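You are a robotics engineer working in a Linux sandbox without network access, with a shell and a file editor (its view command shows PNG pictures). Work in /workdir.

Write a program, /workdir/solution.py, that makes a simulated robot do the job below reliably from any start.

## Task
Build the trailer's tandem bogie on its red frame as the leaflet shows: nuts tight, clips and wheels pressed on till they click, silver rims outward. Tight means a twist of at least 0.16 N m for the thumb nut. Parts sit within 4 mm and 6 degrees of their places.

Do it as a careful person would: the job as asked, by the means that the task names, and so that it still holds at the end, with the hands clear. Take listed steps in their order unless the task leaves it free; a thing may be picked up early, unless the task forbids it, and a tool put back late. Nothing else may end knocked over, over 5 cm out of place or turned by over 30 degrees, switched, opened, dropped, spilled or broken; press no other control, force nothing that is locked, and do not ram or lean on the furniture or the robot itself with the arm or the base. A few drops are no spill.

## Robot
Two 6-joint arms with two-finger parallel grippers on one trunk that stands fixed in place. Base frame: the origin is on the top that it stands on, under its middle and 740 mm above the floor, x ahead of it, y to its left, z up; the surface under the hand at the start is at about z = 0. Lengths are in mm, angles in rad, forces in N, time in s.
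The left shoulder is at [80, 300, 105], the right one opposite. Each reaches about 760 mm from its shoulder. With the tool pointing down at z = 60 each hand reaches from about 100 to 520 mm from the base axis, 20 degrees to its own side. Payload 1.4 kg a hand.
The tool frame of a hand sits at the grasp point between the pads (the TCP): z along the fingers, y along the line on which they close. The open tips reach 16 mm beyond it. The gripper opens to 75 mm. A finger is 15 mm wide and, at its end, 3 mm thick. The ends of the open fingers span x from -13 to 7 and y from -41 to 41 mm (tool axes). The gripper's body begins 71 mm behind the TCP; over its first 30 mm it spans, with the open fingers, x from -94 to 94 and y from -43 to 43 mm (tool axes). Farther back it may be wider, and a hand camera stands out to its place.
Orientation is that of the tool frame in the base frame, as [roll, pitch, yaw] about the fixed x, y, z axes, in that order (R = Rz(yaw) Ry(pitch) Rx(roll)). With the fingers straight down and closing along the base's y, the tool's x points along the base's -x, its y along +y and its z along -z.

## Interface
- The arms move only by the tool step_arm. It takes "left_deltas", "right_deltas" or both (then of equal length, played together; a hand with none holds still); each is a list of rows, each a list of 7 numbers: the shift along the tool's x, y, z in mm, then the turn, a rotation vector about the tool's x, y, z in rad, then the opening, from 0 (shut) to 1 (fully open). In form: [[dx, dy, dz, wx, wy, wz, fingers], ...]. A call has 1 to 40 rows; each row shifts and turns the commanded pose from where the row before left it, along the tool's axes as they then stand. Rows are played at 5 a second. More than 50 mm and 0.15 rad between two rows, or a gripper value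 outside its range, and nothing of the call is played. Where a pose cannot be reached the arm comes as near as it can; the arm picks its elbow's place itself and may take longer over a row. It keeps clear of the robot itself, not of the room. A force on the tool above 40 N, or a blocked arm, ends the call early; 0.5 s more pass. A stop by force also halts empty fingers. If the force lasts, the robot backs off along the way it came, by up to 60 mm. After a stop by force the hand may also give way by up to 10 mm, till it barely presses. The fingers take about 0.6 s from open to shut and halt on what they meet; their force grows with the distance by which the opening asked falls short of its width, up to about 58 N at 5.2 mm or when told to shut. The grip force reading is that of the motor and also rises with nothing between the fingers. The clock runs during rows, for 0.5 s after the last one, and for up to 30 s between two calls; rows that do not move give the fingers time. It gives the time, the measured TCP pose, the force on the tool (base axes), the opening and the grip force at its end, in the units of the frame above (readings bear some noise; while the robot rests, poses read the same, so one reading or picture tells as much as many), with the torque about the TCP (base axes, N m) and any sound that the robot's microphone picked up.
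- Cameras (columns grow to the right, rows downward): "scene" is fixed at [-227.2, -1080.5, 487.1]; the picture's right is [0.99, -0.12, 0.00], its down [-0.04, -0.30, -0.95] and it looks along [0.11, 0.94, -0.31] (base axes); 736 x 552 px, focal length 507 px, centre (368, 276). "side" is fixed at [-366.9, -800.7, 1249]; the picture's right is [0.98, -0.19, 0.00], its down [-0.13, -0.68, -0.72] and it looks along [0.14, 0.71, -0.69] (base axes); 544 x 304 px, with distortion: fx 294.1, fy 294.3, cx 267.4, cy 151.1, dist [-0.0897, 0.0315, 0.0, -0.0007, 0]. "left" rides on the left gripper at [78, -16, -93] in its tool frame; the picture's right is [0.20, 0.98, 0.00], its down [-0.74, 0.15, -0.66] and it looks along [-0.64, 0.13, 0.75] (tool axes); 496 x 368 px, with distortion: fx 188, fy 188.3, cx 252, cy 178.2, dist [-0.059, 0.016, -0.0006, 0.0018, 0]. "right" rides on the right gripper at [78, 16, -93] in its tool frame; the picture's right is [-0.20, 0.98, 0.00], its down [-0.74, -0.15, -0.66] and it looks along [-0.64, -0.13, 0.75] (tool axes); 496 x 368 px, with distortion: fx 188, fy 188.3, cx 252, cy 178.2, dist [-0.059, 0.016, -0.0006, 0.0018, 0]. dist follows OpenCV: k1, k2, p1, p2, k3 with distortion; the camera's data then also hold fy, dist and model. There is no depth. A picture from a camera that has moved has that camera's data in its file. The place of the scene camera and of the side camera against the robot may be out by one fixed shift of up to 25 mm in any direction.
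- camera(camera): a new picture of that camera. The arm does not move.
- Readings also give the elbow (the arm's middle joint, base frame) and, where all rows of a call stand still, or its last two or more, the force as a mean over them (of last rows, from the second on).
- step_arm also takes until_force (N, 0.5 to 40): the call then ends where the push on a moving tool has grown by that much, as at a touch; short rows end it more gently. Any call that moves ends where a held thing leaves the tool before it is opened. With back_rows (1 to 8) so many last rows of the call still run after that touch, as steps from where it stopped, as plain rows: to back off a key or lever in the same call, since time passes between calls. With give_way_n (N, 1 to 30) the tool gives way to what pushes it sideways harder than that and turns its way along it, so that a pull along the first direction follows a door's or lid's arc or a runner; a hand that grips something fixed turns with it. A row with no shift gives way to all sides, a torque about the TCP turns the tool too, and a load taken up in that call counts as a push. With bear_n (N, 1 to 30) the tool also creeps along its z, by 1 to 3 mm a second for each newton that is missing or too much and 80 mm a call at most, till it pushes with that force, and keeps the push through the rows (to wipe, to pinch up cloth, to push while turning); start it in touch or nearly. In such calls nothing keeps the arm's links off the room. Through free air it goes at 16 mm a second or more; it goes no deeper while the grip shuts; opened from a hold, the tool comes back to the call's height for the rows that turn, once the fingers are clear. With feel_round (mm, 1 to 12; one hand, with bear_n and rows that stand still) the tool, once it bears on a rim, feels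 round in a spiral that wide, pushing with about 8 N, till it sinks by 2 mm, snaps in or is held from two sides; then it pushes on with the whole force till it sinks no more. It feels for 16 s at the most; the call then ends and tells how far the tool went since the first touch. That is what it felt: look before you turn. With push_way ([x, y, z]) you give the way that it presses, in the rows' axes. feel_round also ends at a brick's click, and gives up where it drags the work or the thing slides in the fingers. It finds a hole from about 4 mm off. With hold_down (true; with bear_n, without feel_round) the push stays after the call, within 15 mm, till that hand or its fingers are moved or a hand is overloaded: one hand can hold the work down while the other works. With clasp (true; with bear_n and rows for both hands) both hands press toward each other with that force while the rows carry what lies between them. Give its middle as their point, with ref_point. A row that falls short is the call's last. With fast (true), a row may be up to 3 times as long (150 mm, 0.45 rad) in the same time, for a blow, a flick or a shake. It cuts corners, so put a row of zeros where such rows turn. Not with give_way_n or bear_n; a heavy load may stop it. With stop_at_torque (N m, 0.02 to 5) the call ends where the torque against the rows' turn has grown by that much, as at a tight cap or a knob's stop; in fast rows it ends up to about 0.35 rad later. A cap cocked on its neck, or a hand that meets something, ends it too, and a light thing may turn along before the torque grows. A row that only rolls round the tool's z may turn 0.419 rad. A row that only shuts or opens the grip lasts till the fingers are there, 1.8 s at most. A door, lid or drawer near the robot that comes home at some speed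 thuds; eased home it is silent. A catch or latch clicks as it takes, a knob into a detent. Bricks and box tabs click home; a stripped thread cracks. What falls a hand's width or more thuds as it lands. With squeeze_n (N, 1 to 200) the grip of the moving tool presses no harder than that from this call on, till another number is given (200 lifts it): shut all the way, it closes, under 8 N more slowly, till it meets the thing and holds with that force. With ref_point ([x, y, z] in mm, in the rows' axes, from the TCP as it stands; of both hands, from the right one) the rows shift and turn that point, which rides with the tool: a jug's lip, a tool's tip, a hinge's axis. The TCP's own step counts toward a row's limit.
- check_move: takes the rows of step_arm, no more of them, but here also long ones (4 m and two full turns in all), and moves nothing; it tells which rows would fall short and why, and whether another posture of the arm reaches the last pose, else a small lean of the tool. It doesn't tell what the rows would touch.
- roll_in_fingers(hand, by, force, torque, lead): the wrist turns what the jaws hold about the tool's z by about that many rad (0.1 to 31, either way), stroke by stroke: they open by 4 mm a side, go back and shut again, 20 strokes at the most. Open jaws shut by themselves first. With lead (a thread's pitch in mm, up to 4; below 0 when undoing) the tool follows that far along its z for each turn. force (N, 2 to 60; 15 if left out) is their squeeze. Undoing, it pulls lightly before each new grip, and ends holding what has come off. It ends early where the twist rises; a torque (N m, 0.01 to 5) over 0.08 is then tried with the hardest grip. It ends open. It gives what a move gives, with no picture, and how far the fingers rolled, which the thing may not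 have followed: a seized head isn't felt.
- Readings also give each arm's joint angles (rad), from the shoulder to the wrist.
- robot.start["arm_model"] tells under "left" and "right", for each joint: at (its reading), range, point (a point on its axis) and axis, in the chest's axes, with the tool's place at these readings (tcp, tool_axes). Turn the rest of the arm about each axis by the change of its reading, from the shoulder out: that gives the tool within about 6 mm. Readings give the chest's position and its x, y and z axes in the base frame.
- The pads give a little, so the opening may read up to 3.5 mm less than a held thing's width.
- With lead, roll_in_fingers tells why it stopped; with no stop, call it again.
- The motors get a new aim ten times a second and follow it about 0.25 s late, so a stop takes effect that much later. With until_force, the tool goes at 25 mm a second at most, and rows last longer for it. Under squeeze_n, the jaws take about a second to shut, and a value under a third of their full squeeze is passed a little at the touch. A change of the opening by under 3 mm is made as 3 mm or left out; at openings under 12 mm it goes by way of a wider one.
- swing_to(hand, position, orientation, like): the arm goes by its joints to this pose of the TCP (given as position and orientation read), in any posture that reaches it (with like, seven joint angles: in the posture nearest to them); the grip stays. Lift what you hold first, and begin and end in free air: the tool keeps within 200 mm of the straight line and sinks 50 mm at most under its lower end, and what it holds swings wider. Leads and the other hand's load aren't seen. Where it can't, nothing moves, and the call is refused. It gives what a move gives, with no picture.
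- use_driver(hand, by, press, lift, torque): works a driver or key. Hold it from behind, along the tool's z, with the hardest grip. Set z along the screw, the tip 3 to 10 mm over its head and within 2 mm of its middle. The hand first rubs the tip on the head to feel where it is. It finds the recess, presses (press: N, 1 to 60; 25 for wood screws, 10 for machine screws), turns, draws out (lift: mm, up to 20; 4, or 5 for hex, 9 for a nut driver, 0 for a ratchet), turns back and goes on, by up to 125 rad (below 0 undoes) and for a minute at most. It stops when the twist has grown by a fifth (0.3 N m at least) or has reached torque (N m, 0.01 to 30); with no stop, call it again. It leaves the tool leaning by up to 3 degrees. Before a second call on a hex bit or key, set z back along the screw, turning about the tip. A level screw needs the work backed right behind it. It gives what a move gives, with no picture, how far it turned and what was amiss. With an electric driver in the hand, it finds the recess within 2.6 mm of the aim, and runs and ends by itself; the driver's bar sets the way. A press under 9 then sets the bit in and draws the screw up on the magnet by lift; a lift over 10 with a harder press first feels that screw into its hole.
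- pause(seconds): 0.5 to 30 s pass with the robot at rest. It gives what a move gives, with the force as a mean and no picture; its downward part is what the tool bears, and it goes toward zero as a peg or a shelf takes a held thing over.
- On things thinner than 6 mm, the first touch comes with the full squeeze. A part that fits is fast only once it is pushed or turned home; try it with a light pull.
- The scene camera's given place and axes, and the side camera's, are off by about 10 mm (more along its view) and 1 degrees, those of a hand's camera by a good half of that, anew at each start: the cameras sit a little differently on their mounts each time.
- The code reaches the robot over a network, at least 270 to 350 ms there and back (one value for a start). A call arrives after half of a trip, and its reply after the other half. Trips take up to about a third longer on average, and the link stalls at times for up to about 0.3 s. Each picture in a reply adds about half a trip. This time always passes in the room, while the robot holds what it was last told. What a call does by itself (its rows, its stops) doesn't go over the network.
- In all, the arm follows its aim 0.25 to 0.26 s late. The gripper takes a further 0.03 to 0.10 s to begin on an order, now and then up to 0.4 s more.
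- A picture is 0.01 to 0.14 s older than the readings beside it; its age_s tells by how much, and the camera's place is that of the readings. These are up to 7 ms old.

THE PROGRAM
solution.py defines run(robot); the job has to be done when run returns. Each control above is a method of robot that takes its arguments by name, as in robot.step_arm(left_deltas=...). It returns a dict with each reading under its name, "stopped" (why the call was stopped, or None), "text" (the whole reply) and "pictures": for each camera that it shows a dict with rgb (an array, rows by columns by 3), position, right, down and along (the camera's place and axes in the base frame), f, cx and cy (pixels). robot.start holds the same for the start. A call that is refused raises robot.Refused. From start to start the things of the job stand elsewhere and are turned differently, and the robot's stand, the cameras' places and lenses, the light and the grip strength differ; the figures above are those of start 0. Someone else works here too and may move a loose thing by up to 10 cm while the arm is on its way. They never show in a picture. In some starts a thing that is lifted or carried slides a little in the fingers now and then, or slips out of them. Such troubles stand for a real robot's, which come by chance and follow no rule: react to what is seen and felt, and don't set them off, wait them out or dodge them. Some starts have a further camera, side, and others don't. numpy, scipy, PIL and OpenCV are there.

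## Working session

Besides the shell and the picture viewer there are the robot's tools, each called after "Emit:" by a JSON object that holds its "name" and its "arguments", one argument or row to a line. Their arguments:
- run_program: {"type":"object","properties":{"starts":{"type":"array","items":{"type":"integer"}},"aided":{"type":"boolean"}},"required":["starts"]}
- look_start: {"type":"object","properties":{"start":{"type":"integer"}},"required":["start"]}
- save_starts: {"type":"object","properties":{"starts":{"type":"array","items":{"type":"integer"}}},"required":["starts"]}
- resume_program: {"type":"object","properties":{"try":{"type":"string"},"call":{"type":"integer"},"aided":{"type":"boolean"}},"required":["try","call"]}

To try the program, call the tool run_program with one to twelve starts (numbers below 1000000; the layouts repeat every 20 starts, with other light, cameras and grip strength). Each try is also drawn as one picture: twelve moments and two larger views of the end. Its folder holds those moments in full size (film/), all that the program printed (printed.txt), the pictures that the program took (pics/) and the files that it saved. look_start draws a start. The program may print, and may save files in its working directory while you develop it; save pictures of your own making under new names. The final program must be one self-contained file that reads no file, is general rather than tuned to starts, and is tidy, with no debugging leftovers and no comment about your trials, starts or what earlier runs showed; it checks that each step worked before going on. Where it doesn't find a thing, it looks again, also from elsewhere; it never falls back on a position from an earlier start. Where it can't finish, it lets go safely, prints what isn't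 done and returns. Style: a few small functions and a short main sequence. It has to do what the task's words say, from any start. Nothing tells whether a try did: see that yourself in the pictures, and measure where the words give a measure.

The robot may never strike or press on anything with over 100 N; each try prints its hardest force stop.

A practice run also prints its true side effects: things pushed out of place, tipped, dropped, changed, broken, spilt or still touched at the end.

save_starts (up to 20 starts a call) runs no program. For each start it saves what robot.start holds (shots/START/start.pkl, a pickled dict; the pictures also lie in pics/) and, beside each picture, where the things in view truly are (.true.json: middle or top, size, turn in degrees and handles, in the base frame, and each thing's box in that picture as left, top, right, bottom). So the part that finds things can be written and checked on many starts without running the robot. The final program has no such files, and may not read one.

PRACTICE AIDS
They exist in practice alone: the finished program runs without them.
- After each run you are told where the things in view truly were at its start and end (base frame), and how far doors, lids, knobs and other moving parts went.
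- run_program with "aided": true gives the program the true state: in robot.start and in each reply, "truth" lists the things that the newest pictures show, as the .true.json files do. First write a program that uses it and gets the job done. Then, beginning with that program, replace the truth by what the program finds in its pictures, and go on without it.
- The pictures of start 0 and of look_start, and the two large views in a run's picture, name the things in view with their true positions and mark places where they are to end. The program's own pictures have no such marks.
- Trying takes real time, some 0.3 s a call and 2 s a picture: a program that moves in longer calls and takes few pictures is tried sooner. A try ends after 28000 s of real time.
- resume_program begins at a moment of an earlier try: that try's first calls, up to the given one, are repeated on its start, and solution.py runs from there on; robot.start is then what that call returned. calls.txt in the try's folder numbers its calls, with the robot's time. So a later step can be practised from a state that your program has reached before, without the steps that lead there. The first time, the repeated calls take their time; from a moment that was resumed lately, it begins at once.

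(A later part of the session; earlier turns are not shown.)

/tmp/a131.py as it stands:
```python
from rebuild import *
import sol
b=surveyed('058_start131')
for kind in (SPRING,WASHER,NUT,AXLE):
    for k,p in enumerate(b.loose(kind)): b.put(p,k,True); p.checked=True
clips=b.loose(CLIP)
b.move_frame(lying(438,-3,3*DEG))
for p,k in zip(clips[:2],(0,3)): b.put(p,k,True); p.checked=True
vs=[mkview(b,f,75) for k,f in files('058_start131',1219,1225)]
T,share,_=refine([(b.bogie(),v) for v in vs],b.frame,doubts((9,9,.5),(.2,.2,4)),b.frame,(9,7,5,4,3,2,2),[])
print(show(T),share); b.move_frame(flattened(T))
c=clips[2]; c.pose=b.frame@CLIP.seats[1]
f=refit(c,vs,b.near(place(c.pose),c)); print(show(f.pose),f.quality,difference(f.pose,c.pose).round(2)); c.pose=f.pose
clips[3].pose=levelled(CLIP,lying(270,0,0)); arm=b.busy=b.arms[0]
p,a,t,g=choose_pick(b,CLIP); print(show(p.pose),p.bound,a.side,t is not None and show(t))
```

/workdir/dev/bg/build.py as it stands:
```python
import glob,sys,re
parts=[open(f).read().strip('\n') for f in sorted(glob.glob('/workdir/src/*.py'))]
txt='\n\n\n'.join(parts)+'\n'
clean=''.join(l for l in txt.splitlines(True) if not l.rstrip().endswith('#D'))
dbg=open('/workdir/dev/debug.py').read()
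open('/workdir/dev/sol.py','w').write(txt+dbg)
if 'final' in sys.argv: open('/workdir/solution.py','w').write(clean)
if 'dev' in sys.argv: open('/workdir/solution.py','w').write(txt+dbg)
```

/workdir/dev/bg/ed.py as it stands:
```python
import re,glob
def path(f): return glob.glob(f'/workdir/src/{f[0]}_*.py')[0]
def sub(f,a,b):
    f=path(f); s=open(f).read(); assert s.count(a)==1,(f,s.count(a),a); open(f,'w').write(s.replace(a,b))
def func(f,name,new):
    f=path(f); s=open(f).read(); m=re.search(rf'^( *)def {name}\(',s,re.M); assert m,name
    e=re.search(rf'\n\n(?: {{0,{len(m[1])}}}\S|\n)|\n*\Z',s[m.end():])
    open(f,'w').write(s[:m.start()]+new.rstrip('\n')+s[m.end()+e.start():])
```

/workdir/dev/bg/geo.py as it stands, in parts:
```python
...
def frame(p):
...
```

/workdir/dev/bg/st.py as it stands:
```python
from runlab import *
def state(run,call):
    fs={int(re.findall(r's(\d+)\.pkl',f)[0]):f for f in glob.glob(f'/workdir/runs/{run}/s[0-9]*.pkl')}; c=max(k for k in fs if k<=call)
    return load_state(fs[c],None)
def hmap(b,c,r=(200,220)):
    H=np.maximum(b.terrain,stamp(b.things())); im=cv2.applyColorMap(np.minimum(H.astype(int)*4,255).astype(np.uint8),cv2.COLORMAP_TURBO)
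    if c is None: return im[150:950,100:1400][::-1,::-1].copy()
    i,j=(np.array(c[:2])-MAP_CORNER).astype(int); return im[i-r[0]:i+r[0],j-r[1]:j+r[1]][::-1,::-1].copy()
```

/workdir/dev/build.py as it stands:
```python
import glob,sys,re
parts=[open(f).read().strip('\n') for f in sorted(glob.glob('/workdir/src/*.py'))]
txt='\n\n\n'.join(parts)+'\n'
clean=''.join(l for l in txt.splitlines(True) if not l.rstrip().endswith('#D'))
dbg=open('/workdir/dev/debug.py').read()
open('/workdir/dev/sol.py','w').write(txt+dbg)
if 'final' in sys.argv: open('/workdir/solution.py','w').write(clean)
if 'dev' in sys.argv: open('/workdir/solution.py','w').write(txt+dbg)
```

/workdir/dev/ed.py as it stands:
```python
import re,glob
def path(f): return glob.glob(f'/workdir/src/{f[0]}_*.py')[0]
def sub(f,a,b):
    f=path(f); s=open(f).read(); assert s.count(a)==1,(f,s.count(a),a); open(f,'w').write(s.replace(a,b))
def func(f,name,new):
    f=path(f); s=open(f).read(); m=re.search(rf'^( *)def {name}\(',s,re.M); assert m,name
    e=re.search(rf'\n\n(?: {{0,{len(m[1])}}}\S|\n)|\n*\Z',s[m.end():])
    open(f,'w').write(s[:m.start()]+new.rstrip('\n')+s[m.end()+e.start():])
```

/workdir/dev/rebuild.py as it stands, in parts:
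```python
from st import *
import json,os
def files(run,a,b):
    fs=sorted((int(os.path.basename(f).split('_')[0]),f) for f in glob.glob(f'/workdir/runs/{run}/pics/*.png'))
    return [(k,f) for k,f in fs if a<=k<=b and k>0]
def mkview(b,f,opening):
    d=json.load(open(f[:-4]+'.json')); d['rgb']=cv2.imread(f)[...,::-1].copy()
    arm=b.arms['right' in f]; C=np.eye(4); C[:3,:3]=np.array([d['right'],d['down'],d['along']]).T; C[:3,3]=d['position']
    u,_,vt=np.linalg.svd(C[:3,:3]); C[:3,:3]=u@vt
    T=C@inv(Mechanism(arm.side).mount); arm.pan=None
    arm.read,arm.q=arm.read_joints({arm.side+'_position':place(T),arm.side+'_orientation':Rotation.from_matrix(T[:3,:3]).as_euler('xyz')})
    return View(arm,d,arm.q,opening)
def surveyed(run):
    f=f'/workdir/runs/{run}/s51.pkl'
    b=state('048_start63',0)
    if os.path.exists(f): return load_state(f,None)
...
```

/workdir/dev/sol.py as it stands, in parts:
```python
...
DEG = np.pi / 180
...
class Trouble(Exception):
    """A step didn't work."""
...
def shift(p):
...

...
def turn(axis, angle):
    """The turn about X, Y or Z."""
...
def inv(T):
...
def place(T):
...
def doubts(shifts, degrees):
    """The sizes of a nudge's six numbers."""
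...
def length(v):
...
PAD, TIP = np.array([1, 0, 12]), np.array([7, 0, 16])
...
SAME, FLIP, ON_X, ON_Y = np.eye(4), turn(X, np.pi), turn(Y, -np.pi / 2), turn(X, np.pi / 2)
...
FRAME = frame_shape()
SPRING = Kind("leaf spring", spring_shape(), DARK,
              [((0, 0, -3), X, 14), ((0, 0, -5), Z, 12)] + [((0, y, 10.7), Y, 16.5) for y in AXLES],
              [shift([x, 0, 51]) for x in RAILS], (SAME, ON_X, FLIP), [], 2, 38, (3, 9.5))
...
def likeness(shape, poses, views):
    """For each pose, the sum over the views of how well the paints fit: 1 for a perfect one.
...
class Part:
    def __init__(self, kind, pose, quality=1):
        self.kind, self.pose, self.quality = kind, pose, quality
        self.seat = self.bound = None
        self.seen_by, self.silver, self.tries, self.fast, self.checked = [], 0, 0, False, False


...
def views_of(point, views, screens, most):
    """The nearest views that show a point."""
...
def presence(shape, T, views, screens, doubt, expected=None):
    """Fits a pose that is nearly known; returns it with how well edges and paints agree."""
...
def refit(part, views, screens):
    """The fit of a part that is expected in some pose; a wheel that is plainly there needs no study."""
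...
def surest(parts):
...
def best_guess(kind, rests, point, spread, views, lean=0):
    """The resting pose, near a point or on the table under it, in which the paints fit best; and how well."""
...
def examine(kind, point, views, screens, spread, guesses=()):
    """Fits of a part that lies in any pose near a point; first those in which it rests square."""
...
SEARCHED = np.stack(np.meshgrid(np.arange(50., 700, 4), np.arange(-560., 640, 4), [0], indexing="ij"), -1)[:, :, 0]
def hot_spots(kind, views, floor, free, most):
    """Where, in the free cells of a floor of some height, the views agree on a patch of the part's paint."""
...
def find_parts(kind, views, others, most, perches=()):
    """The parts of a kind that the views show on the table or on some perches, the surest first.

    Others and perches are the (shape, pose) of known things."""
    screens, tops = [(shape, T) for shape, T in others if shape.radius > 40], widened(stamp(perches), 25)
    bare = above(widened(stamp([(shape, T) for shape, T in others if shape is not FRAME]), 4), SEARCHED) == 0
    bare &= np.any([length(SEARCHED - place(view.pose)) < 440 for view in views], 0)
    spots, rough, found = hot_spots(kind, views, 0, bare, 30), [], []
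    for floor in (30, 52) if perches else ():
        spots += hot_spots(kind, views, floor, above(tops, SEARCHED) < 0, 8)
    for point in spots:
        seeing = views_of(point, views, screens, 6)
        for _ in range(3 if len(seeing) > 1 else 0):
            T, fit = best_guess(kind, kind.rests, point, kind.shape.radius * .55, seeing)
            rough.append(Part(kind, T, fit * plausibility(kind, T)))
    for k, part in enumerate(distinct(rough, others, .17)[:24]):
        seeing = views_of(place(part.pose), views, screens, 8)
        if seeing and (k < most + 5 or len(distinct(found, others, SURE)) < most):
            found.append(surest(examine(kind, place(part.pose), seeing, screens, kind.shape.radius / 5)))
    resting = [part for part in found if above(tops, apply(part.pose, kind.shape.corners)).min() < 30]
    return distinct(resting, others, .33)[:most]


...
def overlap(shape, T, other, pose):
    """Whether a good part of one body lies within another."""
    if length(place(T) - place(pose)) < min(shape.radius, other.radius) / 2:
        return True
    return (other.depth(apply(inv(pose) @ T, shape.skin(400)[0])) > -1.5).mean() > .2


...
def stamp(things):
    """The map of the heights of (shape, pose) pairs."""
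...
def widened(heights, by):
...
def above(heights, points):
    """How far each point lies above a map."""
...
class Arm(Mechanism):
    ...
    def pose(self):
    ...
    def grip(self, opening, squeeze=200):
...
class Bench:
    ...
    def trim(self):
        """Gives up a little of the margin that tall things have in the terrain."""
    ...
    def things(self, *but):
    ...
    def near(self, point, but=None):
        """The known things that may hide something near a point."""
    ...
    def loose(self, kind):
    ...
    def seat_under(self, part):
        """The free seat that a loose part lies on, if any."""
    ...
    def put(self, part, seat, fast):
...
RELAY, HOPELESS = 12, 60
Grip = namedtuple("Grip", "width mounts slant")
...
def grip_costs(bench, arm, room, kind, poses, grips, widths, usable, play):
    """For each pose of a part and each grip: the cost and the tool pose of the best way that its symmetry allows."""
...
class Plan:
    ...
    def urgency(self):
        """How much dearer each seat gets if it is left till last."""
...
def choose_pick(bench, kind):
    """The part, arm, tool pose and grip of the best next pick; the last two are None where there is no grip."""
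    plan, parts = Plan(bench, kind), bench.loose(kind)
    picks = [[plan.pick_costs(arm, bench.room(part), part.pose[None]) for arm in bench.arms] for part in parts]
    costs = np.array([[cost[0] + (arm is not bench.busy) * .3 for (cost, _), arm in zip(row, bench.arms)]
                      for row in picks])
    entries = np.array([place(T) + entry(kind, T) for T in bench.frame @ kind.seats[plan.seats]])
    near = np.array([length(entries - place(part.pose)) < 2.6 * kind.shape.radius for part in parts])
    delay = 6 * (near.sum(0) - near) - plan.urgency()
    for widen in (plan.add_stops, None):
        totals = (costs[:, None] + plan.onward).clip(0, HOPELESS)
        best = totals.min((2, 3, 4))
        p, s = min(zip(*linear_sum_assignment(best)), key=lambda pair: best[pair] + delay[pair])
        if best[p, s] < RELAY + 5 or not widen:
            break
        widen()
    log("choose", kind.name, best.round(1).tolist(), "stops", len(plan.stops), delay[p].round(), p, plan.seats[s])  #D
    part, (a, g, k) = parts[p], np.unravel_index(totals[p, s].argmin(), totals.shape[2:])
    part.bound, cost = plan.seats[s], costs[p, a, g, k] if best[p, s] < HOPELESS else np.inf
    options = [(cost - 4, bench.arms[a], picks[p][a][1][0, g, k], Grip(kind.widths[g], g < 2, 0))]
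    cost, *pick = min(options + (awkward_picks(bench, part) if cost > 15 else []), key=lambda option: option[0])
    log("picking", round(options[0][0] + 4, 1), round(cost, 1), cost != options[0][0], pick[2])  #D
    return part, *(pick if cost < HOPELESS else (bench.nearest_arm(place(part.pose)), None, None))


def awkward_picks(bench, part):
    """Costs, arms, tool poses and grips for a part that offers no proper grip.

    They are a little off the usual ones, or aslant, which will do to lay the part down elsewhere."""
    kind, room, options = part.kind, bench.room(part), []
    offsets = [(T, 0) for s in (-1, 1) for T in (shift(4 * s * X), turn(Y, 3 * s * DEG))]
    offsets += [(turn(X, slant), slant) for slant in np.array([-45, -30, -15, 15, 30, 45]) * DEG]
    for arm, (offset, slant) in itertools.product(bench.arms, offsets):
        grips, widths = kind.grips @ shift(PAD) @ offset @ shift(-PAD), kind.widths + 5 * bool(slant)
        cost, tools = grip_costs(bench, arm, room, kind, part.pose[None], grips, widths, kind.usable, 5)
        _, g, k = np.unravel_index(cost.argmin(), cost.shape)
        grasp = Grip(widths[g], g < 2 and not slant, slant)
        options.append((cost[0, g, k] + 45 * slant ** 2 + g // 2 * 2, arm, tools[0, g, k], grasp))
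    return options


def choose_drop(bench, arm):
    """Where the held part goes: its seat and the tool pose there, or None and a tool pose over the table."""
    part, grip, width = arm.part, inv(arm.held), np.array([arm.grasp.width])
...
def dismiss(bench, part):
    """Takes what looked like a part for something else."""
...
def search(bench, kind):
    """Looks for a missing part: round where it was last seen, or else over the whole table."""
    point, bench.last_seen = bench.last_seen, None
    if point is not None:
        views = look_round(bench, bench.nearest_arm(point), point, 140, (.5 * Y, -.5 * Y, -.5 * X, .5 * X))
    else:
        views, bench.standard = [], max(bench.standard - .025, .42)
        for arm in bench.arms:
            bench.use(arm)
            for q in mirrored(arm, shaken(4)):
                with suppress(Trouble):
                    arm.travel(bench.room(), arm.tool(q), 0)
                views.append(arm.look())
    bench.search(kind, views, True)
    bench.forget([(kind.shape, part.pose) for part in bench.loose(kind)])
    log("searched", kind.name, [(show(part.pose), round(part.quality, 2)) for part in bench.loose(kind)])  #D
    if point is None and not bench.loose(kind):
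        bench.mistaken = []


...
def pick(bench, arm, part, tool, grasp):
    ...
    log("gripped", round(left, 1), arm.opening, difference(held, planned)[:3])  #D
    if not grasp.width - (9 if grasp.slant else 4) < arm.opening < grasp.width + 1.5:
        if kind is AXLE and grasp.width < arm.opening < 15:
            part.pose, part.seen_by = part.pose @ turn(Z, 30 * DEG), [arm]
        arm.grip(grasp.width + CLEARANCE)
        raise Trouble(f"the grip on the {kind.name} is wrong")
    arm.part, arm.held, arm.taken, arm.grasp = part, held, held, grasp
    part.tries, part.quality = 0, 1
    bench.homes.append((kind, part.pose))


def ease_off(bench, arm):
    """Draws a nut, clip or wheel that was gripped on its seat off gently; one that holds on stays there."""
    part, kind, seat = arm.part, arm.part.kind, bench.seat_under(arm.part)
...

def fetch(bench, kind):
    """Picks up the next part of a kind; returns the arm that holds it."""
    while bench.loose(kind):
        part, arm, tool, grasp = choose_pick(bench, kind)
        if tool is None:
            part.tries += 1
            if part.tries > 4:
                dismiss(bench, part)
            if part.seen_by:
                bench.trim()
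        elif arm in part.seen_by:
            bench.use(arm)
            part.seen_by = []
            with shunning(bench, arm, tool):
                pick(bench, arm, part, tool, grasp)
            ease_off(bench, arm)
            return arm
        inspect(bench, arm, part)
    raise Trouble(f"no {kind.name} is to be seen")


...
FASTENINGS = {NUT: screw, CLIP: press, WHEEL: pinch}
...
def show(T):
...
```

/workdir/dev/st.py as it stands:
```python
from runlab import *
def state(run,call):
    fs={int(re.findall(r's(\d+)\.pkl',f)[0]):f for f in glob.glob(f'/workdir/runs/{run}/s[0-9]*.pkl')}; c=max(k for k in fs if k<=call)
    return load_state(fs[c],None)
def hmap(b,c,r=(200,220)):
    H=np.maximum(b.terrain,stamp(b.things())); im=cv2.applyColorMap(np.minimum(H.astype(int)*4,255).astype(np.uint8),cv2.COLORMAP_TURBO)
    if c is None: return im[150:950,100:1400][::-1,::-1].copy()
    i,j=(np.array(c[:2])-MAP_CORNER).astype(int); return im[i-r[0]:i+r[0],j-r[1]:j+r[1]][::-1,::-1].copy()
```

View /workdir/dev/v.png

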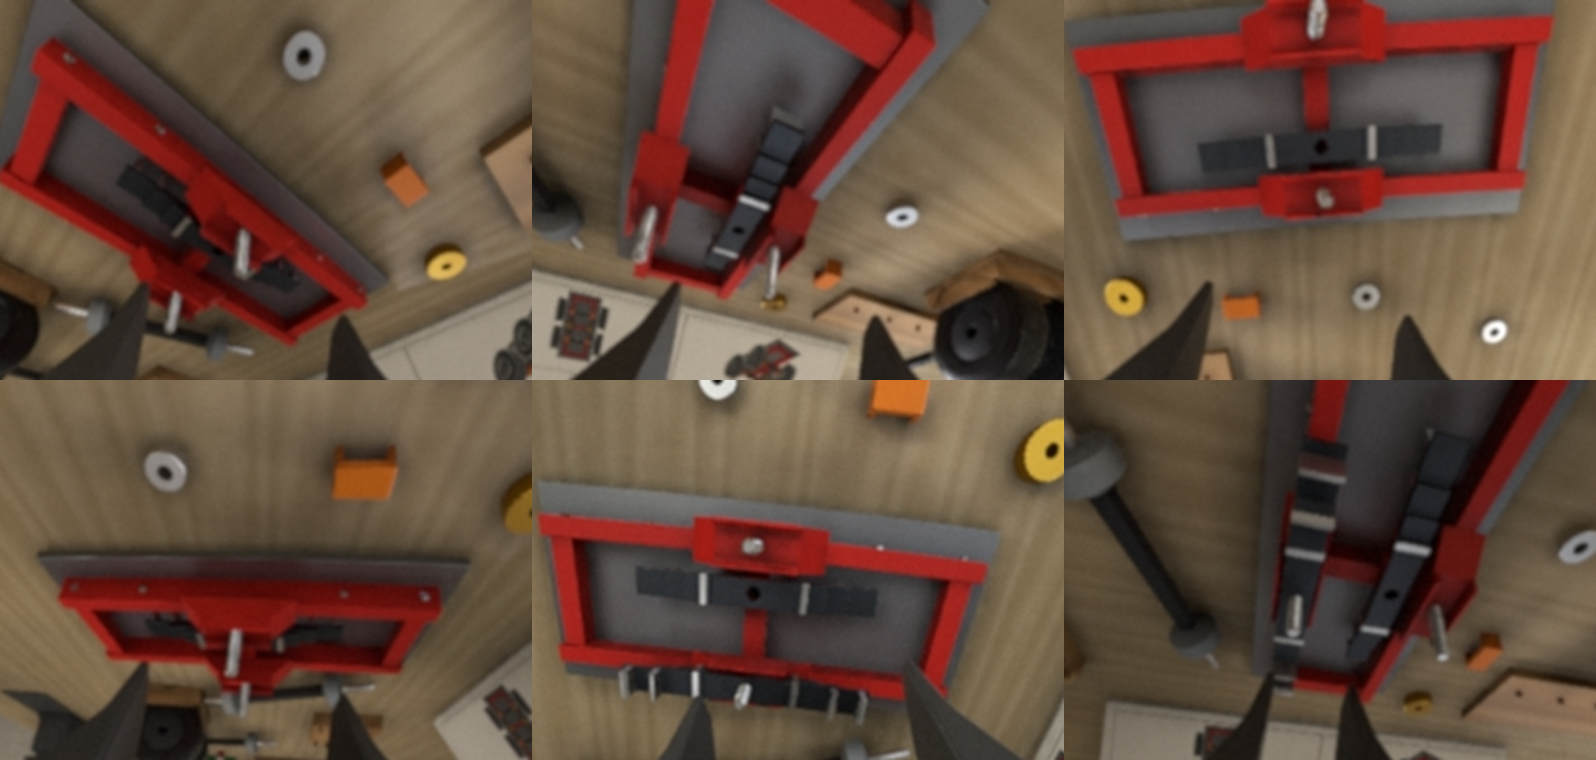

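```bash
cd /workdir/dev; cat > /tmp/a136.py <<'E'
from rebuild import *
import sol,time
b=surveyed('058_start136')
sp=sorted(b.loose(SPRING),key=lambda p:-p.pose[0,3])
print([show(p.pose) for p in sp])
b.parts.remove(sp[0])
vs=[mkview(b,f,75) for k,f in files('058_start136',98,106)]
T0=b.frame@shift([12,0,24.5])@FLIP
T1=b.frame@shift([-12,0,24.5])@FLIP
for T in (T0,T1):
    T,q=presence(SPRING.shape,T,vs,b.near(place(T)),doubts((5,5,1),(2,2,5)))
    print('truth fit',show(T),round(q,2),place(inv(b.frame)@T).round(1), round(likeness(SPRING.shape,T[None],vs)[0]/len(vs),2), overlap(SPRING.shape,T,FRAME,b.frame))
for i in range(3):
    t=time.time()
    f=find_parts(SPRING,vs,b.things(),1,[(FRAME,b.frame)])
    print([(show(p.pose),round(p.quality,2)) for p in f],round(time.time()-t))
E
time PYTHONPATH=.:$PYTHONPATH python /tmp/a136.py | tail -20; sed -n '/^def likeness/,/^def refine/p;/^def climb/,/^def /p' ../src/c_vision.py
```

```text
['(567.7,309.8,8.5 yaw 91 z [0.0, 0.0, 1.0])', '(465.5,461.3,7.5 yaw 123 z [0.0, 0.0, 1.0])']
truth fit (373.7,-14.5,25.5 yaw 90 z [0.0, 0.01, -1.0]) 0.43 [12.9 -0.4 25.5] 0.3 True
truth fit (372.5,-39.8,24.8 yaw 88 z [0.0, -0.04, -1.0]) 0.14 [-12.4   0.2  24.8] 0.12 True
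[] 5
[] 6
[('(374.4,-10.7,30.0 yaw 90 z [0.03, -0.08, -1.0])', np.float64(0.35))] 5
def likeness(shape, poses, views):
    """For each pose, the sum over the views of how well the paints fit: 1 for a perfect one.

    A mirror shows its paint only where it reflects what is overhead; elsewhere it looks like the table."""
    total = 0
    for view, (member, offset) in itertools.product(views, shape.members):
        points, paints, glints = templates(member)
        M = (inv(view.pose) @ poses @ offset).astype(np.float32)
        sight = (place(inv(M)) @ SIGHTS.T).argmax(-1)
        fits = view.maps.ravel()[paints[sight] * view.clear.size + view.cells(apply(M, points[sight]))]
        shows, lacks = WITHIN, 1 - WITHIN
        if member.mirror:
            shows = WITHIN * ramp((glints[sight] @ (poses @ offset)[:, 2, :3, None])[..., 0], -.2, .3)
            lacks = (1 - shows) * (paints[sight] == LIGHT)
        weights = shows / (shows.sum(-1, keepdims=True) + 1) - lacks / lacks.sum(-1, keepdims=True)
        total = total + (fits * weights).sum(-1) / 200 * member.grain
    return total / sum(member.grain for member, _ in shape.members)


def climb(shape, T, views, spread, rounds=7, count=120):
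def climb(shape, T, views, spread, rounds=7, count=120):
    """The pose near T with the best likeness, by a cloud of poses that draws together."""
    """The pose near T with the best likeness, by a cloud of poses that draws together."""
    mean, root = np.zeros(6), np.diag(spread)
    mean, root = np.zeros(6), np.diag(spread)
    for _ in range(rounds):
    for _ in range(rounds):
        x = mean + RNG.standard_normal((count, len(root))) @ root
        x = mean + RNG.standard_normal((count, len(root))) @ root
        best = x[np.argsort(-likeness(shape, nudge(T, x), views))[:count // 8]]
        best = x[np.argsort(-likeness(shape, nudge(T, x), views))[:count // 8]]
        root = np.linalg.qr(np.r_[(best - best.mean(0)) * np.sqrt(.75 / len(best)), root * .5], "r")
        root = np.linalg.qr(np.r_[(best - best.mean(0)) * np.sqrt(.75 / len(best)), root * .5], "r")
        mean = best.mean(0)
        mean = best.mean(0)
    return nudge(T, mean)
    return nudge(T, mean)




def outline(shape, T, view, screens):
def outline(shape, T, view, screens):
    """The shape's visible edge points: place in the camera's frame, pixel, outward normal, weight."""
    M = inv(view.pose) @ T
    eye, e = place(inv(M)), shape.edges
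    sight = unit(eye - e[:, :3])
    first, second = (e[:, 6:9] * sight).sum(1), (e[:, 9:12] * sight).sum(1)
    rim = first * second < 0
    crease = ((e[:, 6:9] * e[:, 9:12]).sum(1) < .6) & (np.minimum(first, second) > .1)
    groove = (e[:, 12] == GROOVE) & (first > .3) & (length(eye - e[:, :3]) < 150)
    keep = (rim | crease | groove) & view.clear.ravel()[view.cells(apply(M, e[:, :3]))]
    for other, pose in [(shape, T), *screens]:
        A = inv(pose)
        keep[keep] = ~other.hides(place(A @ view.pose), apply(A @ T, e[keep, :3]), .15 if pose is T else -.5)
    e = e[keep]
    points = apply(M, e[:, :3])
    uv = view.pixels(points)
    along, out = (view.pixels(points + d @ M[:3, :3].T * .01) - uv for d in (e[:, 3:6], e[:, 6:9] + e[:, 9:12]))
    normal = unit(along[:, ::-1] * [-1, 1])
    normal *= np.where((normal * out).sum(1) < 0, -1, 1)[:, None]
    return points, uv, normal, np.minimum(length(along) * 100, 3), e[:, 12].astype(int), rim[keep]


def edge_offsets(view, uv, normal, paint, rim, reach):
    """How far along its normal the likeliest edge in the picture lies from each point, and how clear it is."""
    s = np.arange(-reach - 1.5, reach + 1.6, .5)
    at = uv[:, None] + s[:, None] * normal[:, None]
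    side = (normal[:, ::-1] * [-.7, .7])[:, None]
    image = view.rgb.astype(np.float32)
    colour = sample(image, at) + sample(image, at + side) + sample(image, at - side)
    slope = length(colour[:, 3:] - colour[:, :-3]) / 4.5
    dip = gaussian_filter1d(colour[:, 1:-2] + colour[:, 2:-1], 1.6, axis=1, order=2).sum(-1).clip(0)
    slope = np.where((paint == GROOVE)[:, None], dip / 2, slope)
    s = (s[4:-1] + s[1:-4]) / 2
    before, here, after = slope[:, :-2], slope[:, 1:-1], slope[:, 2:]
    merit = np.sqrt(here) * (here > before) * (here >= after) * np.exp(-(s / reach) ** 2)
    u, v = np.moveaxis((at + .5).astype(int), -1, 0)
    fits = view.maps[paint.clip(0, ANY - 1)[:, None], v.clip(0, view.SIZE[1] - 1), u.clip(0, view.SIZE[0] - 1)]
    within, beyond = fits[:, :-5] / 200 + .5, fits[:, 5:] / 200 + .5
    merit *= np.where((paint >= ANY)[:, None], 1, (.3 + within) * np.where(rim[:, None], 1.4 - beyond, 1))
    pick = np.arange(len(uv)), merit.argmax(1)
    a, b, c = before[pick], here[pick], after[pick]
    return s[pick[1]] + .25 * (a - c) / np.minimum(a - 2 * b + c, -1e-6), ramp(b, 2, 10) * (merit[pick] > 0)


def edge_terms(shape, T, view, reach, screens=()):
    """The normal equations for a nudge of T towards the picture's edges; edge length found, and expected."""
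    points, uv, normal, weight, paint, rim = outline(shape, T, view, screens)
    if len(uv) < 6:
        return np.zeros((6, 6)), np.zeros(6), 0, 0
    offset, clearness = edge_offsets(view, uv, normal, paint, rim, reach)
    pull = np.c_[normal, -(normal * points[:, :2]).sum(1) / points[:, 2]] * view.f / points[:, 2:] @ view.pose[:3, :3].T
    J = np.c_[pull, np.cross(apply(view.pose, points) - place(T), pull)]
    w = weight * clearness / (1 + (4 * offset / reach) ** 2) ** 2
    return J.T @ (J * w[:, None]), J.T @ (w * offset), weight @ (clearness * np.exp(-(offset / 1.2) ** 2)), weight.sum()


def refine(sightings, T, doubt, expected=None, reaches=(5, 4, 3, 2, 2), screens=()):
real	0m17.485s
user	0m28.239s
sys	0m0.192s
```

```bash
cd /workdir/dev; cat > /tmp/e.py <<'E'
from ed import *
sub('e',"    if length(place(T) - place(pose)) < min(shape.radius, other.radius) / 2:","    if other is not FRAME and length(place(T) - place(pose)) < min(shape.radius, other.radius) / 2:")
E
PYTHONPATH=.:$PYTHONPATH python /tmp/e.py; python build.py; cat > /tmp/a136.py <<'E'
from rebuild import *
import sol,time
b=surveyed('058_start136')
sp=sorted(b.loose(SPRING),key=lambda p:-p.pose[0,3])
b.parts.remove(sp[0])
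vs=[mkview(b,f,75) for k,f in files('058_start136',98,106)]
T0=b.frame@shift([12.9,0,25])@FLIP
for v in vs:
    T,q=presence(SPRING.shape,T0,[v],b.near(place(T0)),doubts((2,2,1),(2,2,2)))
    print('  view',round(q,2),round(likeness(SPRING.shape,T[None],[v])[0],2))
for i in range(4):
    t=time.time()
    f=find_parts(SPRING,vs,b.things(),1,[(FRAME,b.frame)])
    print([(show(p.pose),round(p.quality,2)) for p in f],round(time.time()-t))
b.put(sp[1],int(np.argmin(place(b.frame@SPRING.seats)[:,1])),True); sp[1].checked=True
vs=[mkview(b,f,75) for k,f in files('058_start136',213,216)]
for i in range(3):
    f=refit(Part(SPRING,T0),vs,b.near(place(T0))); print(len(vs),show(f.pose),round(f.quality,2),overlap(SPRING.shape,f.pose,FRAME,b.frame))
p=Part(SPRING,T0); b.parts.append(p)
p,a,t,g=choose_pick(b,SPRING); print(a.side,t is not None and show(t),g)
vs=[mkview(b,f,[75,75,75,37.5][0]*0) for k,f in files('058_start136',158,211)]
b.parts.remove(p)
for i in range(2):
    t=time.time()
    f=find_parts(SPRING,vs,b.things(),3,[(FRAME,b.frame)])
    print([(show(p.pose),round(p.quality,2)) for p in f],round(time.time()-t))
E
time PYTHONPATH=.:$PYTHONPATH python /tmp/a136.py | tail -20
```

```text
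  view 0.44 0.24
  view 0.52 0.35
  view 0.6 0.45
  view 0.35 0.2
[] 6
[] 8
[('(374.4,-10.7,30.0 yaw 90 z [0.03, -0.08, -1.0])', np.float64(0.35))] 7
[] 8
2 (373.7,-16.8,27.3 yaw 89 z [-0.0, 0.0, -1.0]) 0.52 False
2 (372.3,-16.4,26.5 yaw 89 z [0.0, 0.0, -1.0]) 0.5 False
2 (372.2,-16.3,27.3 yaw 90 z [0.0, 0.0, -1.0]) 0.52 False
choose leaf spring [[60.0]] stops 316 [0.] 0 1
picking inf inf False Grip(width=np.float64(14.0), mounts=np.True_, slant=0)
right False None
[('(371.4,-13.1,31.6 yaw -93 z [-0.0, -0.0, -1.0])', np.float64(0.38))] 29
[('(423.4,-13.9,26.7 yaw -88 z [0.0, 0.0, -1.0])', np.float64(0.36))] 27
real	1m39.980s
user	2m14.025s
sys	0m0.405s
```

```bash
cd /workdir/dev; cat > /tmp/a136b.py <<'E'
from rebuild import *
import sol,time
b=surveyed('058_start136')
sp=sorted(b.loose(SPRING),key=lambda p:-p.pose[0,3])
b.parts.remove(sp[0])
vs=[mkview(b,f,75) for k,f in files('058_start136',98,106)]
T0=b.frame@shift([12.9,0,25])@FLIP
others=b.things(); screens=[(s,T) for s,T in others if s.radius>40]; tops=widened(stamp([(FRAME,b.frame)]),25)
for floor in (0,15,22,30,52):
    sp_=hot_spots(SPRING,vs,floor,above(tops,SEARCHED)<0,8)
    print(floor,[place(inv(b.frame)@shift(p)).round().tolist() for p in sp_])
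    for point in sp_[:3]:
        seeing=views_of(point,vs,screens,6)
        for _ in range(2):
            if len(seeing)>1:
                T,fit=best_guess(SPRING,SPRING.rests,point,36,seeing); print('    ',len(seeing),show(inv(b.frame)@T),round(fit,2),overlap(SPRING.shape,T,FRAME,b.frame))
for i in range(3):
    seeing=views_of(place(T0),vs,screens,8)
    f=surest(examine(SPRING,place(T0)+3*Z,seeing,screens,13)); print(len(seeing),show(inv(b.frame)@f.pose),round(f.quality,2))
E
time PYTHONPATH=.:$PYTHONPATH python /tmp/a136b.py | tail -50
```

```text
0 [[6.0, 51.0, 14.0], [0.0, -49.0, 14.0], [-43.0, -94.0, 14.0], [57.0, -104.0, 14.0]]
     4 (1.4,28.8,23.4 yaw -14 z [0.0, 0.0, 1.0]) 0.27 False
     4 (14.8,34.6,29.5 yaw 3 z [0.0, 0.0, 1.0]) 0.34 False
     4 (16.1,-47.5,32.3 yaw 1 z [-0.0, -0.0, -1.0]) 0.32 False
     4 (-3.6,-29.6,25.6 yaw 77 z [0.97, -0.23, -0.0]) 0.27 False
     2 (-6.4,-91.4,12.0 yaw -72 z [-0.0, -0.0, -1.0]) 0.31 True
     2 (-8.9,-78.5,20.3 yaw -177 z [0.0, 0.0, 1.0]) 0.4 True
15 [[14.0, 51.0, 29.0], [-11.0, -85.0, 29.0], [-76.0, -54.0, 29.0], [69.0, -100.0, 29.0]]
     4 (15.9,49.6,37.8 yaw -5 z [0.0, 0.0, 1.0]) 0.39 False
     4 (15.7,50.6,32.7 yaw 1 z [-0.0, -0.0, -1.0]) 0.37 False
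     4 (4.9,-52.4,24.8 yaw 22 z [-0.0, -0.0, -1.0]) 0.27 True
     4 (-4.6,-95.2,7.8 yaw 7 z [0.0, 0.0, 1.0]) 0.27 True
     3 (-105.3,-60.2,8.7 yaw 77 z [0.98, 0.19, -0.0]) 0.34 False
     3 (-110.4,-53.8,8.1 yaw 20 z [-0.0, -0.0, -1.0]) 0.35 False
22 [[15.0, 47.0, 36.0], [16.0, -49.0, 36.0], [-72.0, -42.0, 36.0], [65.0, -100.0, 36.0]]
     4 (15.4,50.0,37.5 yaw -5 z [0.0, 0.0, 1.0]) 0.4 False
     4 (14.8,49.4,36.6 yaw -1 z [0.0, 0.0, 1.0]) 0.37 False
     4 (11.5,-37.3,36.5 yaw 77 z [-0.99, 0.14, 0.0]) 0.33 False
     4 (-7.5,-79.9,29.6 yaw -176 z [-0.0, -0.0, -1.0]) 0.28 False
     3 (-103.7,-29.5,22.1 yaw 23 z [0.0, 0.0, 1.0]) 0.42 False
     3 (-109.8,-53.8,8.3 yaw 21 z [-0.0, -0.0, -1.0]) 0.35 False
30 [[14.0, 79.0, 44.0], [16.0, -45.0, 44.0], [-72.0, -22.0, 44.0], [69.0, -96.0, 44.0]]
     4 (16.8,51.1,42.1 yaw -8 z [0.0, 0.0, 1.0]) 0.35 False
     4 (14.2,49.6,41.2 yaw -179 z [0.0, 0.0, 1.0]) 0.33 False
     4 (15.4,-52.5,28.8 yaw 178 z [-0.0, -0.0, -1.0]) 0.33 False
     4 (-10.6,-45.0,22.5 yaw -9 z [-0.0, -0.0, -1.0]) 0.29 False
     3 (-106.9,-46.3,11.2 yaw 22 z [-0.0, -0.0, -1.0]) 0.32 False
     3 (-102.7,-29.2,23.1 yaw 23 z [0.0, 0.0, 1.0]) 0.43 False
52 [[-69.0, 14.0, 66.0], [16.0, -53.0, 66.0], [-2.0, 95.0, 66.0], [7.0, 7.0, 66.0], [76.0, -44.0, 66.0], [-78.0, 106.0, 66.0], [75.0, 24.0, 66.0], [-71.0, -110.0, 66.0]]
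     2 (-83.5,21.6,19.8 yaw 89 z [0.0, 0.0, 1.0]) 0.26 False
     2 (-53.7,42.9,4.4 yaw 77 z [-1.0, -0.07, 0.0]) 0.28 True
     4 (-11.8,-51.4,21.4 yaw -1 z [-0.0, -0.0, -1.0]) 0.26 True
     4 (-8.3,-37.5,25.1 yaw -11 z [-0.0, -0.0, -1.0]) 0.28 False
     3 (16.2,51.9,24.6 yaw -1 z [-0.0, -0.0, -1.0]) 0.36 True
     3 (13.5,52.3,51.3 yaw 17 z [0.0, 0.0, 1.0]) 0.24 False
2 (14.9,-2.3,33.4 yaw 2 z [0.16, -0.21, -0.96]) 0.45
2 (16.1,-2.1,32.6 yaw 4 z [0.26, -0.18, -0.95]) 0.41
2 (15.9,-0.4,26.4 yaw -177 z [-0.0, -0.0, -1.0]) 0.45
real	0m3.773s
user	0m5.632s
sys	0m0.208s
```

```bash
cd /workdir/dev; cat > /tmp/e.py <<'E'
from ed import *
sub('e',"""    spots, rough, found = hot_spots(kind, views, 0, bare, 30), [], []
    for floor in (30, 52) if perches else ():
""","""    spots, found = hot_spots(kind, views, 0, bare, 30), []
    rough = [Part(kind, T @ shift(32 * Z)) for _, T in perches if kind is SPRING]  # half hidden between the rails
    for floor in (26, 52) if perches else ():
""")
func('i','awkward_picks','''def awkward_picks(bench, part):
    """Costs, arms, tool poses and grips for a part that offers no proper grip.

    They are a little off the usual ones; or aslant, lopsided or near an end, which will do to lay it down elsewhere."""
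    kind, room, options = part.kind, bench.room(part), []
    slight = [T for s in (-1, 1) for T in (shift(4 * s * X), turn(Y, 3 * s * DEG))]
    lopsided, ends = shift([-4 * Y, 4 * Y]), [shift([0, y, 1.5]) for y in (-42, 42) if kind is SPRING]
    ways = [(kind.grips, T, 0, 0) for T in slight] + [(kind.grips, T, 0, 14) for T in lopsided]
    ways += [(kind.grips, turn(X, slant), slant, 45 * slant ** 2) for slant in np.r_[-45:0:15, 15:46:15] * DEG]
    ways += [(end @ kind.grips[:2], T, 0, 22) for end in ends for T in lopsided]
    for arm, (grips, offset, slant, toll) in itertools.product(bench.arms, ways):
        grips, widths = grips @ shift(PAD) @ offset @ shift(-PAD), kind.widths[:len(grips)] + 5 * bool(slant)
        cost, tools = grip_costs(bench, arm, room, kind, part.pose[None], grips, widths, kind.usable[:len(grips)], 5)
        _, g, k = np.unravel_index(cost.argmin(), cost.shape)
        grasp = Grip(widths[g], g < 2 and not toll, slant)
        options.append((cost[0, g, k] + toll + g // 2 * 2, arm, tools[0, g, k], grasp))
    return options
''')
sub('i',"""    delay = 6 * (near.sum(0) - near) - plan.urgency()
""","""    on = np.array([[bench.seat_under(part) == k for k in plan.seats] for part in parts])
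    delay = 6 * (near.sum(0) - near) - plan.urgency()
""")
sub('i',"""        best = totals.min((2, 3, 4))
""","""        best = totals.min((2, 3, 4)) + HOPELESS * (on.any(0) & ~on)
""")
sub('j',"""        if tool is None:
            part.tries += 1
            if part.tries > 4:
                dismiss(bench, part)
            if part.seen_by:
                bench.trim()
        elif""","""        if tool is None:
            note_no_grip(bench, part)
        elif""")
sub('j',"""def fetch(bench, kind):
""",'''def note_no_grip(bench, part):
    """Dares more with a part that offers no grip, up to a point; one that lies on its seat is fastened as it lies."""
    part.tries += 1
    seat = bench.seat_under(part)
    if part.tries > 2 and part.kind in FASTENINGS and seat is not None:
        bench.put(part, seat, False)
        raise Trouble(f"the {part.kind.name} offers no grip on its seat")
    if part.tries > 4:
        dismiss(bench, part)
    if part.seen_by:
        bench.trim()


def fetch(bench, kind):
''')
sub('j',"""    bench.homes.append((kind, part.pose))
""","""    bench.homes.append((kind, part.pose))
    part.picks += 1
    if part.picks > 3:  # lest the same grip be taken again and again
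        bench.shunned.append((arm, tool))
""")
sub('e',"""        self.seen_by, self.silver, self.tries, self.fast, self.checked = [], 0, 0, False, False
""","""        self.seen_by, self.silver, self.tries, self.picks, self.fast, self.checked = [], 0, 0, 0, False, False
""")
sub('j',"""        views, bench.standard = [], max(bench.standard - .025, .42)
""","""        views, bench.standard, bench.step = [], max(bench.standard - .025, .42), bench.step + 3
""")
sub('j','''    """Looks for a missing part: round where it was last seen, or else over the whole table."""''','''    """Looks for a missing part: round where it was last seen, or else, which counts as more steps, everywhere."""''')
E
PYTHONPATH=.:$PYTHONPATH python /tmp/e.py; python build.py; time PYTHONPATH=.:$PYTHONPATH python /tmp/a136.py | tail -20;  PYTHONPATH=.:$PYTHONPATH python /tmp/a131.py | tail -3
```

```text
  view 0.44 0.24
  view 0.52 0.35
  view 0.6 0.45
  view 0.35 0.2
[('(374.4,-12.8,33.2 yaw -89 z [0.16, 0.11, -0.98])', np.float64(0.35))] 8
[] 6
[('(373.6,-10.6,30.9 yaw 91 z [0.04, -0.09, -0.99])', np.float64(0.35))] 9
[] 8
2 (372.2,-14.5,24.7 yaw 90 z [-0.0, 0.0, -1.0]) 0.47 False
2 (372.2,-16.9,27.6 yaw 89 z [0.0, 0.0, -1.0]) 0.53 False
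2 (372.7,-16.6,27.4 yaw 90 z [-0.0, 0.0, -1.0]) 0.53 False
choose leaf spring [[60.0]] stops 316 [0.] 0 1
picking inf 27.6 True Grip(width=np.float64(14.0), mounts=False, slant=0)
right (414.1,-19.2,40.2 yaw 179 z [0.17, -0.0, -0.98]) Grip(width=np.float64(14.0), mounts=False, slant=0)
[('(370.9,-13.2,32.9 yaw -93 z [-0.05, 0.28, -0.96])', np.float64(0.4))] 27
[('(372.4,-13.9,28.0 yaw -90 z [0.03, 0.27, -0.96])', np.float64(0.42))] 26
choose clip [[16.6, 60.0], [67.8, 9.5]] stops 0 [6. 0.] 1 2
picking 1.1 -2.9 False Grip(width=np.float64(24.0), mounts=np.True_, slant=0)
(270.0,0.0,7.5 yaw 0 z [0.0, 0.0, 1.0]) 2 right (264.9,0.0,19.4 yaw 180 z [0.5, 0.0, -0.87])
real	1m35.671s
user	2m15.366s
sys	0m0.393s
```

```bash
cd /workdir/dev; cat ../config.json 2>/dev/null; cat config.json 2>/dev/null; grep -n "config.json" *.py | head -3
```

```text
{"troubles":16,"calls":2400,"flat":0}
debug.py:9:CONFIG = json.load(open("/workdir/dev/config.json"))
sol.py:2385:CONFIG = json.load(open("/workdir/dev/config.json"))
```

```bash
cd /workdir/dev; echo '{"troubles":16,"calls":520,"flat":0}' > config.json; python build.py dev
```

```text
(no output)
```

Emit:
{"name": "run_program", "arguments": {
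  "starts": [136],
  "aided": true
}}

```text
start 136: the program ran to its end; ended at 1270 s after 615 calls; force stops 0; side effects: none; picture: runs/059_start136/film.png
truly, at the start (base frame, mm): bogie frame middle [370.0, -20.0, 35.0], turned -90.0 degrees; leaf spring middle [556.0, 319.0, 11.0], turned 92.0 degrees; leaf spring middle [453.0, 467.0, 11.0], turned -56.0 degrees; clamp washer middle [342.0, 85.0, 4.0], turned -118.0 degrees; axle middle [305.0, -319.0, 16.0], turned -171.0 degrees; axle middle [396.0, -131.0, 16.0], turned 21.0 degrees; thumb nut middle [169.0, 219.0, 6.0], turned -25.0 degrees; thumb nut middle [505.0, 72.0, 6.0], turned -121.0 degrees; trailer wheel middle [370.0, 254.0, 50.0], turned -84.0 degrees; trailer wheel middle [271.0, -176.0, 50.0], turned -96.0 degrees; trailer wheel middle [375.0, 196.0, 50.0], turned -84.0 degrees; trailer wheel middle [265.0, -234.0, 50.0], turned -96.0 degrees; axle clip middle [260.0, 217.0, 7.0], turned -41.0 degrees; axle clip middle [427.0, 84.0, 7.0], turned -89.0 degrees; axle clip middle [663.0, 338.0, 7.0], turned 14.0 degrees; axle clip middle [341.0, 320.0, 7.0], turned -178.0 degrees
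truly, at the end (base frame, mm): bogie frame middle [370.0, -20.0, 35.0], turned -90.0 degrees; leaf spring middle [371.0, 14.0, 51.0], turned 89.0 degrees; clamp washer middle [371.0, 14.0, 56.0], turned 47.0 degrees; leaf spring middle [370.0, -54.0, 51.0], turned -91.0 degrees; clamp washer middle [370.0, -54.0, 56.0], turned -158.0 degrees; axle middle [305.0, -319.0, 16.0], turned -171.0 degrees; axle middle [396.0, -131.0, 16.0], turned 21.0 degrees; thumb nut middle [370.0, 14.0, 65.0], turned 53.0 degrees; thumb nut middle [370.0, -54.0, 65.0], turned -149.0 degrees; trailer wheel middle [370.0, 254.0, 50.0], turned -84.0 degrees; trailer wheel middle [271.0, -176.0, 50.0], turned -96.0 degrees; trailer wheel middle [375.0, 196.0, 50.0], turned -84.0 degrees; trailer wheel middle [265.0, -234.0, 50.0], turned -96.0 degrees; axle clip middle [427.0, 84.0, 7.0], turned -89.0 degrees; axle clip middle [663.0, 338.0, 7.0], turned 14.0 degrees; wheel cradle middle [268.0, -205.0, 11.0], turned -96.0 degrees
Step 13 didn't work: stopped in row 6 (left hand): the held thing left the tool; the commanded pose is now the measured one
cpu 145 calls 615 troubles 1
```

```bash
cd /workdir/dev; sed -n '80,100p' ../runs/058_start136/calls.txt | tr '\n' ';'; echo '{"troubles":8,"calls":400,"flat":0}' > config.json; grep -n "flat" debug.py
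```

```text
80 173.3 s step_arm;81 173.6 s camera;82 177.5 s step_arm;83 177.8 s camera;84 184.3 s step_arm;85 184.6 s camera;86 197.8 s step_arm;87 198.1 s camera;88 202.5 s step_arm;89 202.9 s camera;90 208.9 s step_arm;91 210.1 s step_arm;92 210.4 s camera;93 211.6 s step_arm;94 212.7 s step_arm;95 213.8 s step_arm;96 214.9 s step_arm;97 216.1 s step_arm;98 217.3 s step_arm;99 219.6 s step_arm;100 225.1 s step_arm;110:    if not (CONFIG.get("flat") and arm.part.kind is WHEEL and len(bench.free_seats(WHEEL)) == 1 and not DROPPED):
```

Emit:
{"name": "resume_program", "arguments": {
  "try": "058_start136",
  "call": 96,
  "aided": true
}}

```text
start 136: the program ran to its end; ended at 1394 s after 434 calls; force stops 0; side effects: none; picture: runs/060_start136/film.png
truly, at the start (base frame, mm): bogie frame middle [370.0, -20.0, 35.0], turned -90.0 degrees; leaf spring middle [556.0, 319.0, 11.0], turned 92.0 degrees; leaf spring middle [453.0, 467.0, 11.0], turned -56.0 degrees; clamp washer middle [342.0, 85.0, 4.0], turned -118.0 degrees; axle middle [305.0, -319.0, 16.0], turned -171.0 degrees; axle middle [396.0, -131.0, 16.0], turned 21.0 degrees; thumb nut middle [169.0, 219.0, 6.0], turned -25.0 degrees; thumb nut middle [505.0, 72.0, 6.0], turned -121.0 degrees; trailer wheel middle [370.0, 254.0, 50.0], turned -84.0 degrees; trailer wheel middle [271.0, -176.0, 50.0], turned -96.0 degrees; trailer wheel middle [375.0, 196.0, 50.0], turned -84.0 degrees; trailer wheel middle [265.0, -234.0, 50.0], turned -96.0 degrees; axle clip middle [260.0, 217.0, 7.0], turned -41.0 degrees; axle clip middle [427.0, 84.0, 7.0], turned -89.0 degrees; axle clip middle [663.0, 338.0, 7.0], turned 14.0 degrees; axle clip middle [341.0, 320.0, 7.0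], turned -178.0 degrees
truly, at the end (base frame, mm): bogie frame middle [370.0, -20.0, 35.0], turned -90.0 degrees; leaf spring middle [370.0, 14.0, 51.0], turned 90.0 degrees; clamp washer middle [246.0, 120.0, 4.0], turned 68.0 degrees; leaf spring middle [369.0, -8.0, 25.0], turned 91.0 degrees; clamp washer middle [342.0, 85.0, 4.0], turned -118.0 degrees; axle middle [305.0, -319.0, 16.0], turned -171.0 degrees; axle middle [396.0, -131.0, 16.0], turned 21.0 degrees; thumb nut middle [169.0, 219.0, 6.0], turned -25.0 degrees; thumb nut middle [505.0, 72.0, 6.0], turned -121.0 degrees; trailer wheel middle [370.0, 254.0, 50.0], turned -84.0 degrees; trailer wheel middle [271.0, -176.0, 50.0], turned -96.0 degrees; trailer wheel middle [375.0, 196.0, 50.0], turned -84.0 degrees; trailer wheel middle [265.0, -234.0, 50.0], turned -96.0 degrees; axle clip middle [260.0, 217.0, 7.0], turned -41.0 degrees; axle clip middle [427.0, 84.0, 7.0], turned -89.0 degrees; axle clip middle [663.0, 338.0, 7.0], turned 14.0 degrees
Step 5 didn't work: the leaf spring isn't where it was
Step 9 didn't work: the leaf spring isn't where it was
Step 13 didn't work: the leaf spring isn't where it was
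Step 14 didn't work: no leaf spring is to be seen
Step 18 didn't work: no leaf spring is to be seen
Step 22 didn't work: the leaf spring isn't where it was
Step 23 didn't work: the leaf spring isn't where it was
Step 27 didn't work: the leaf spring isn't where it was
cpu 460 calls 434 troubles 8
```

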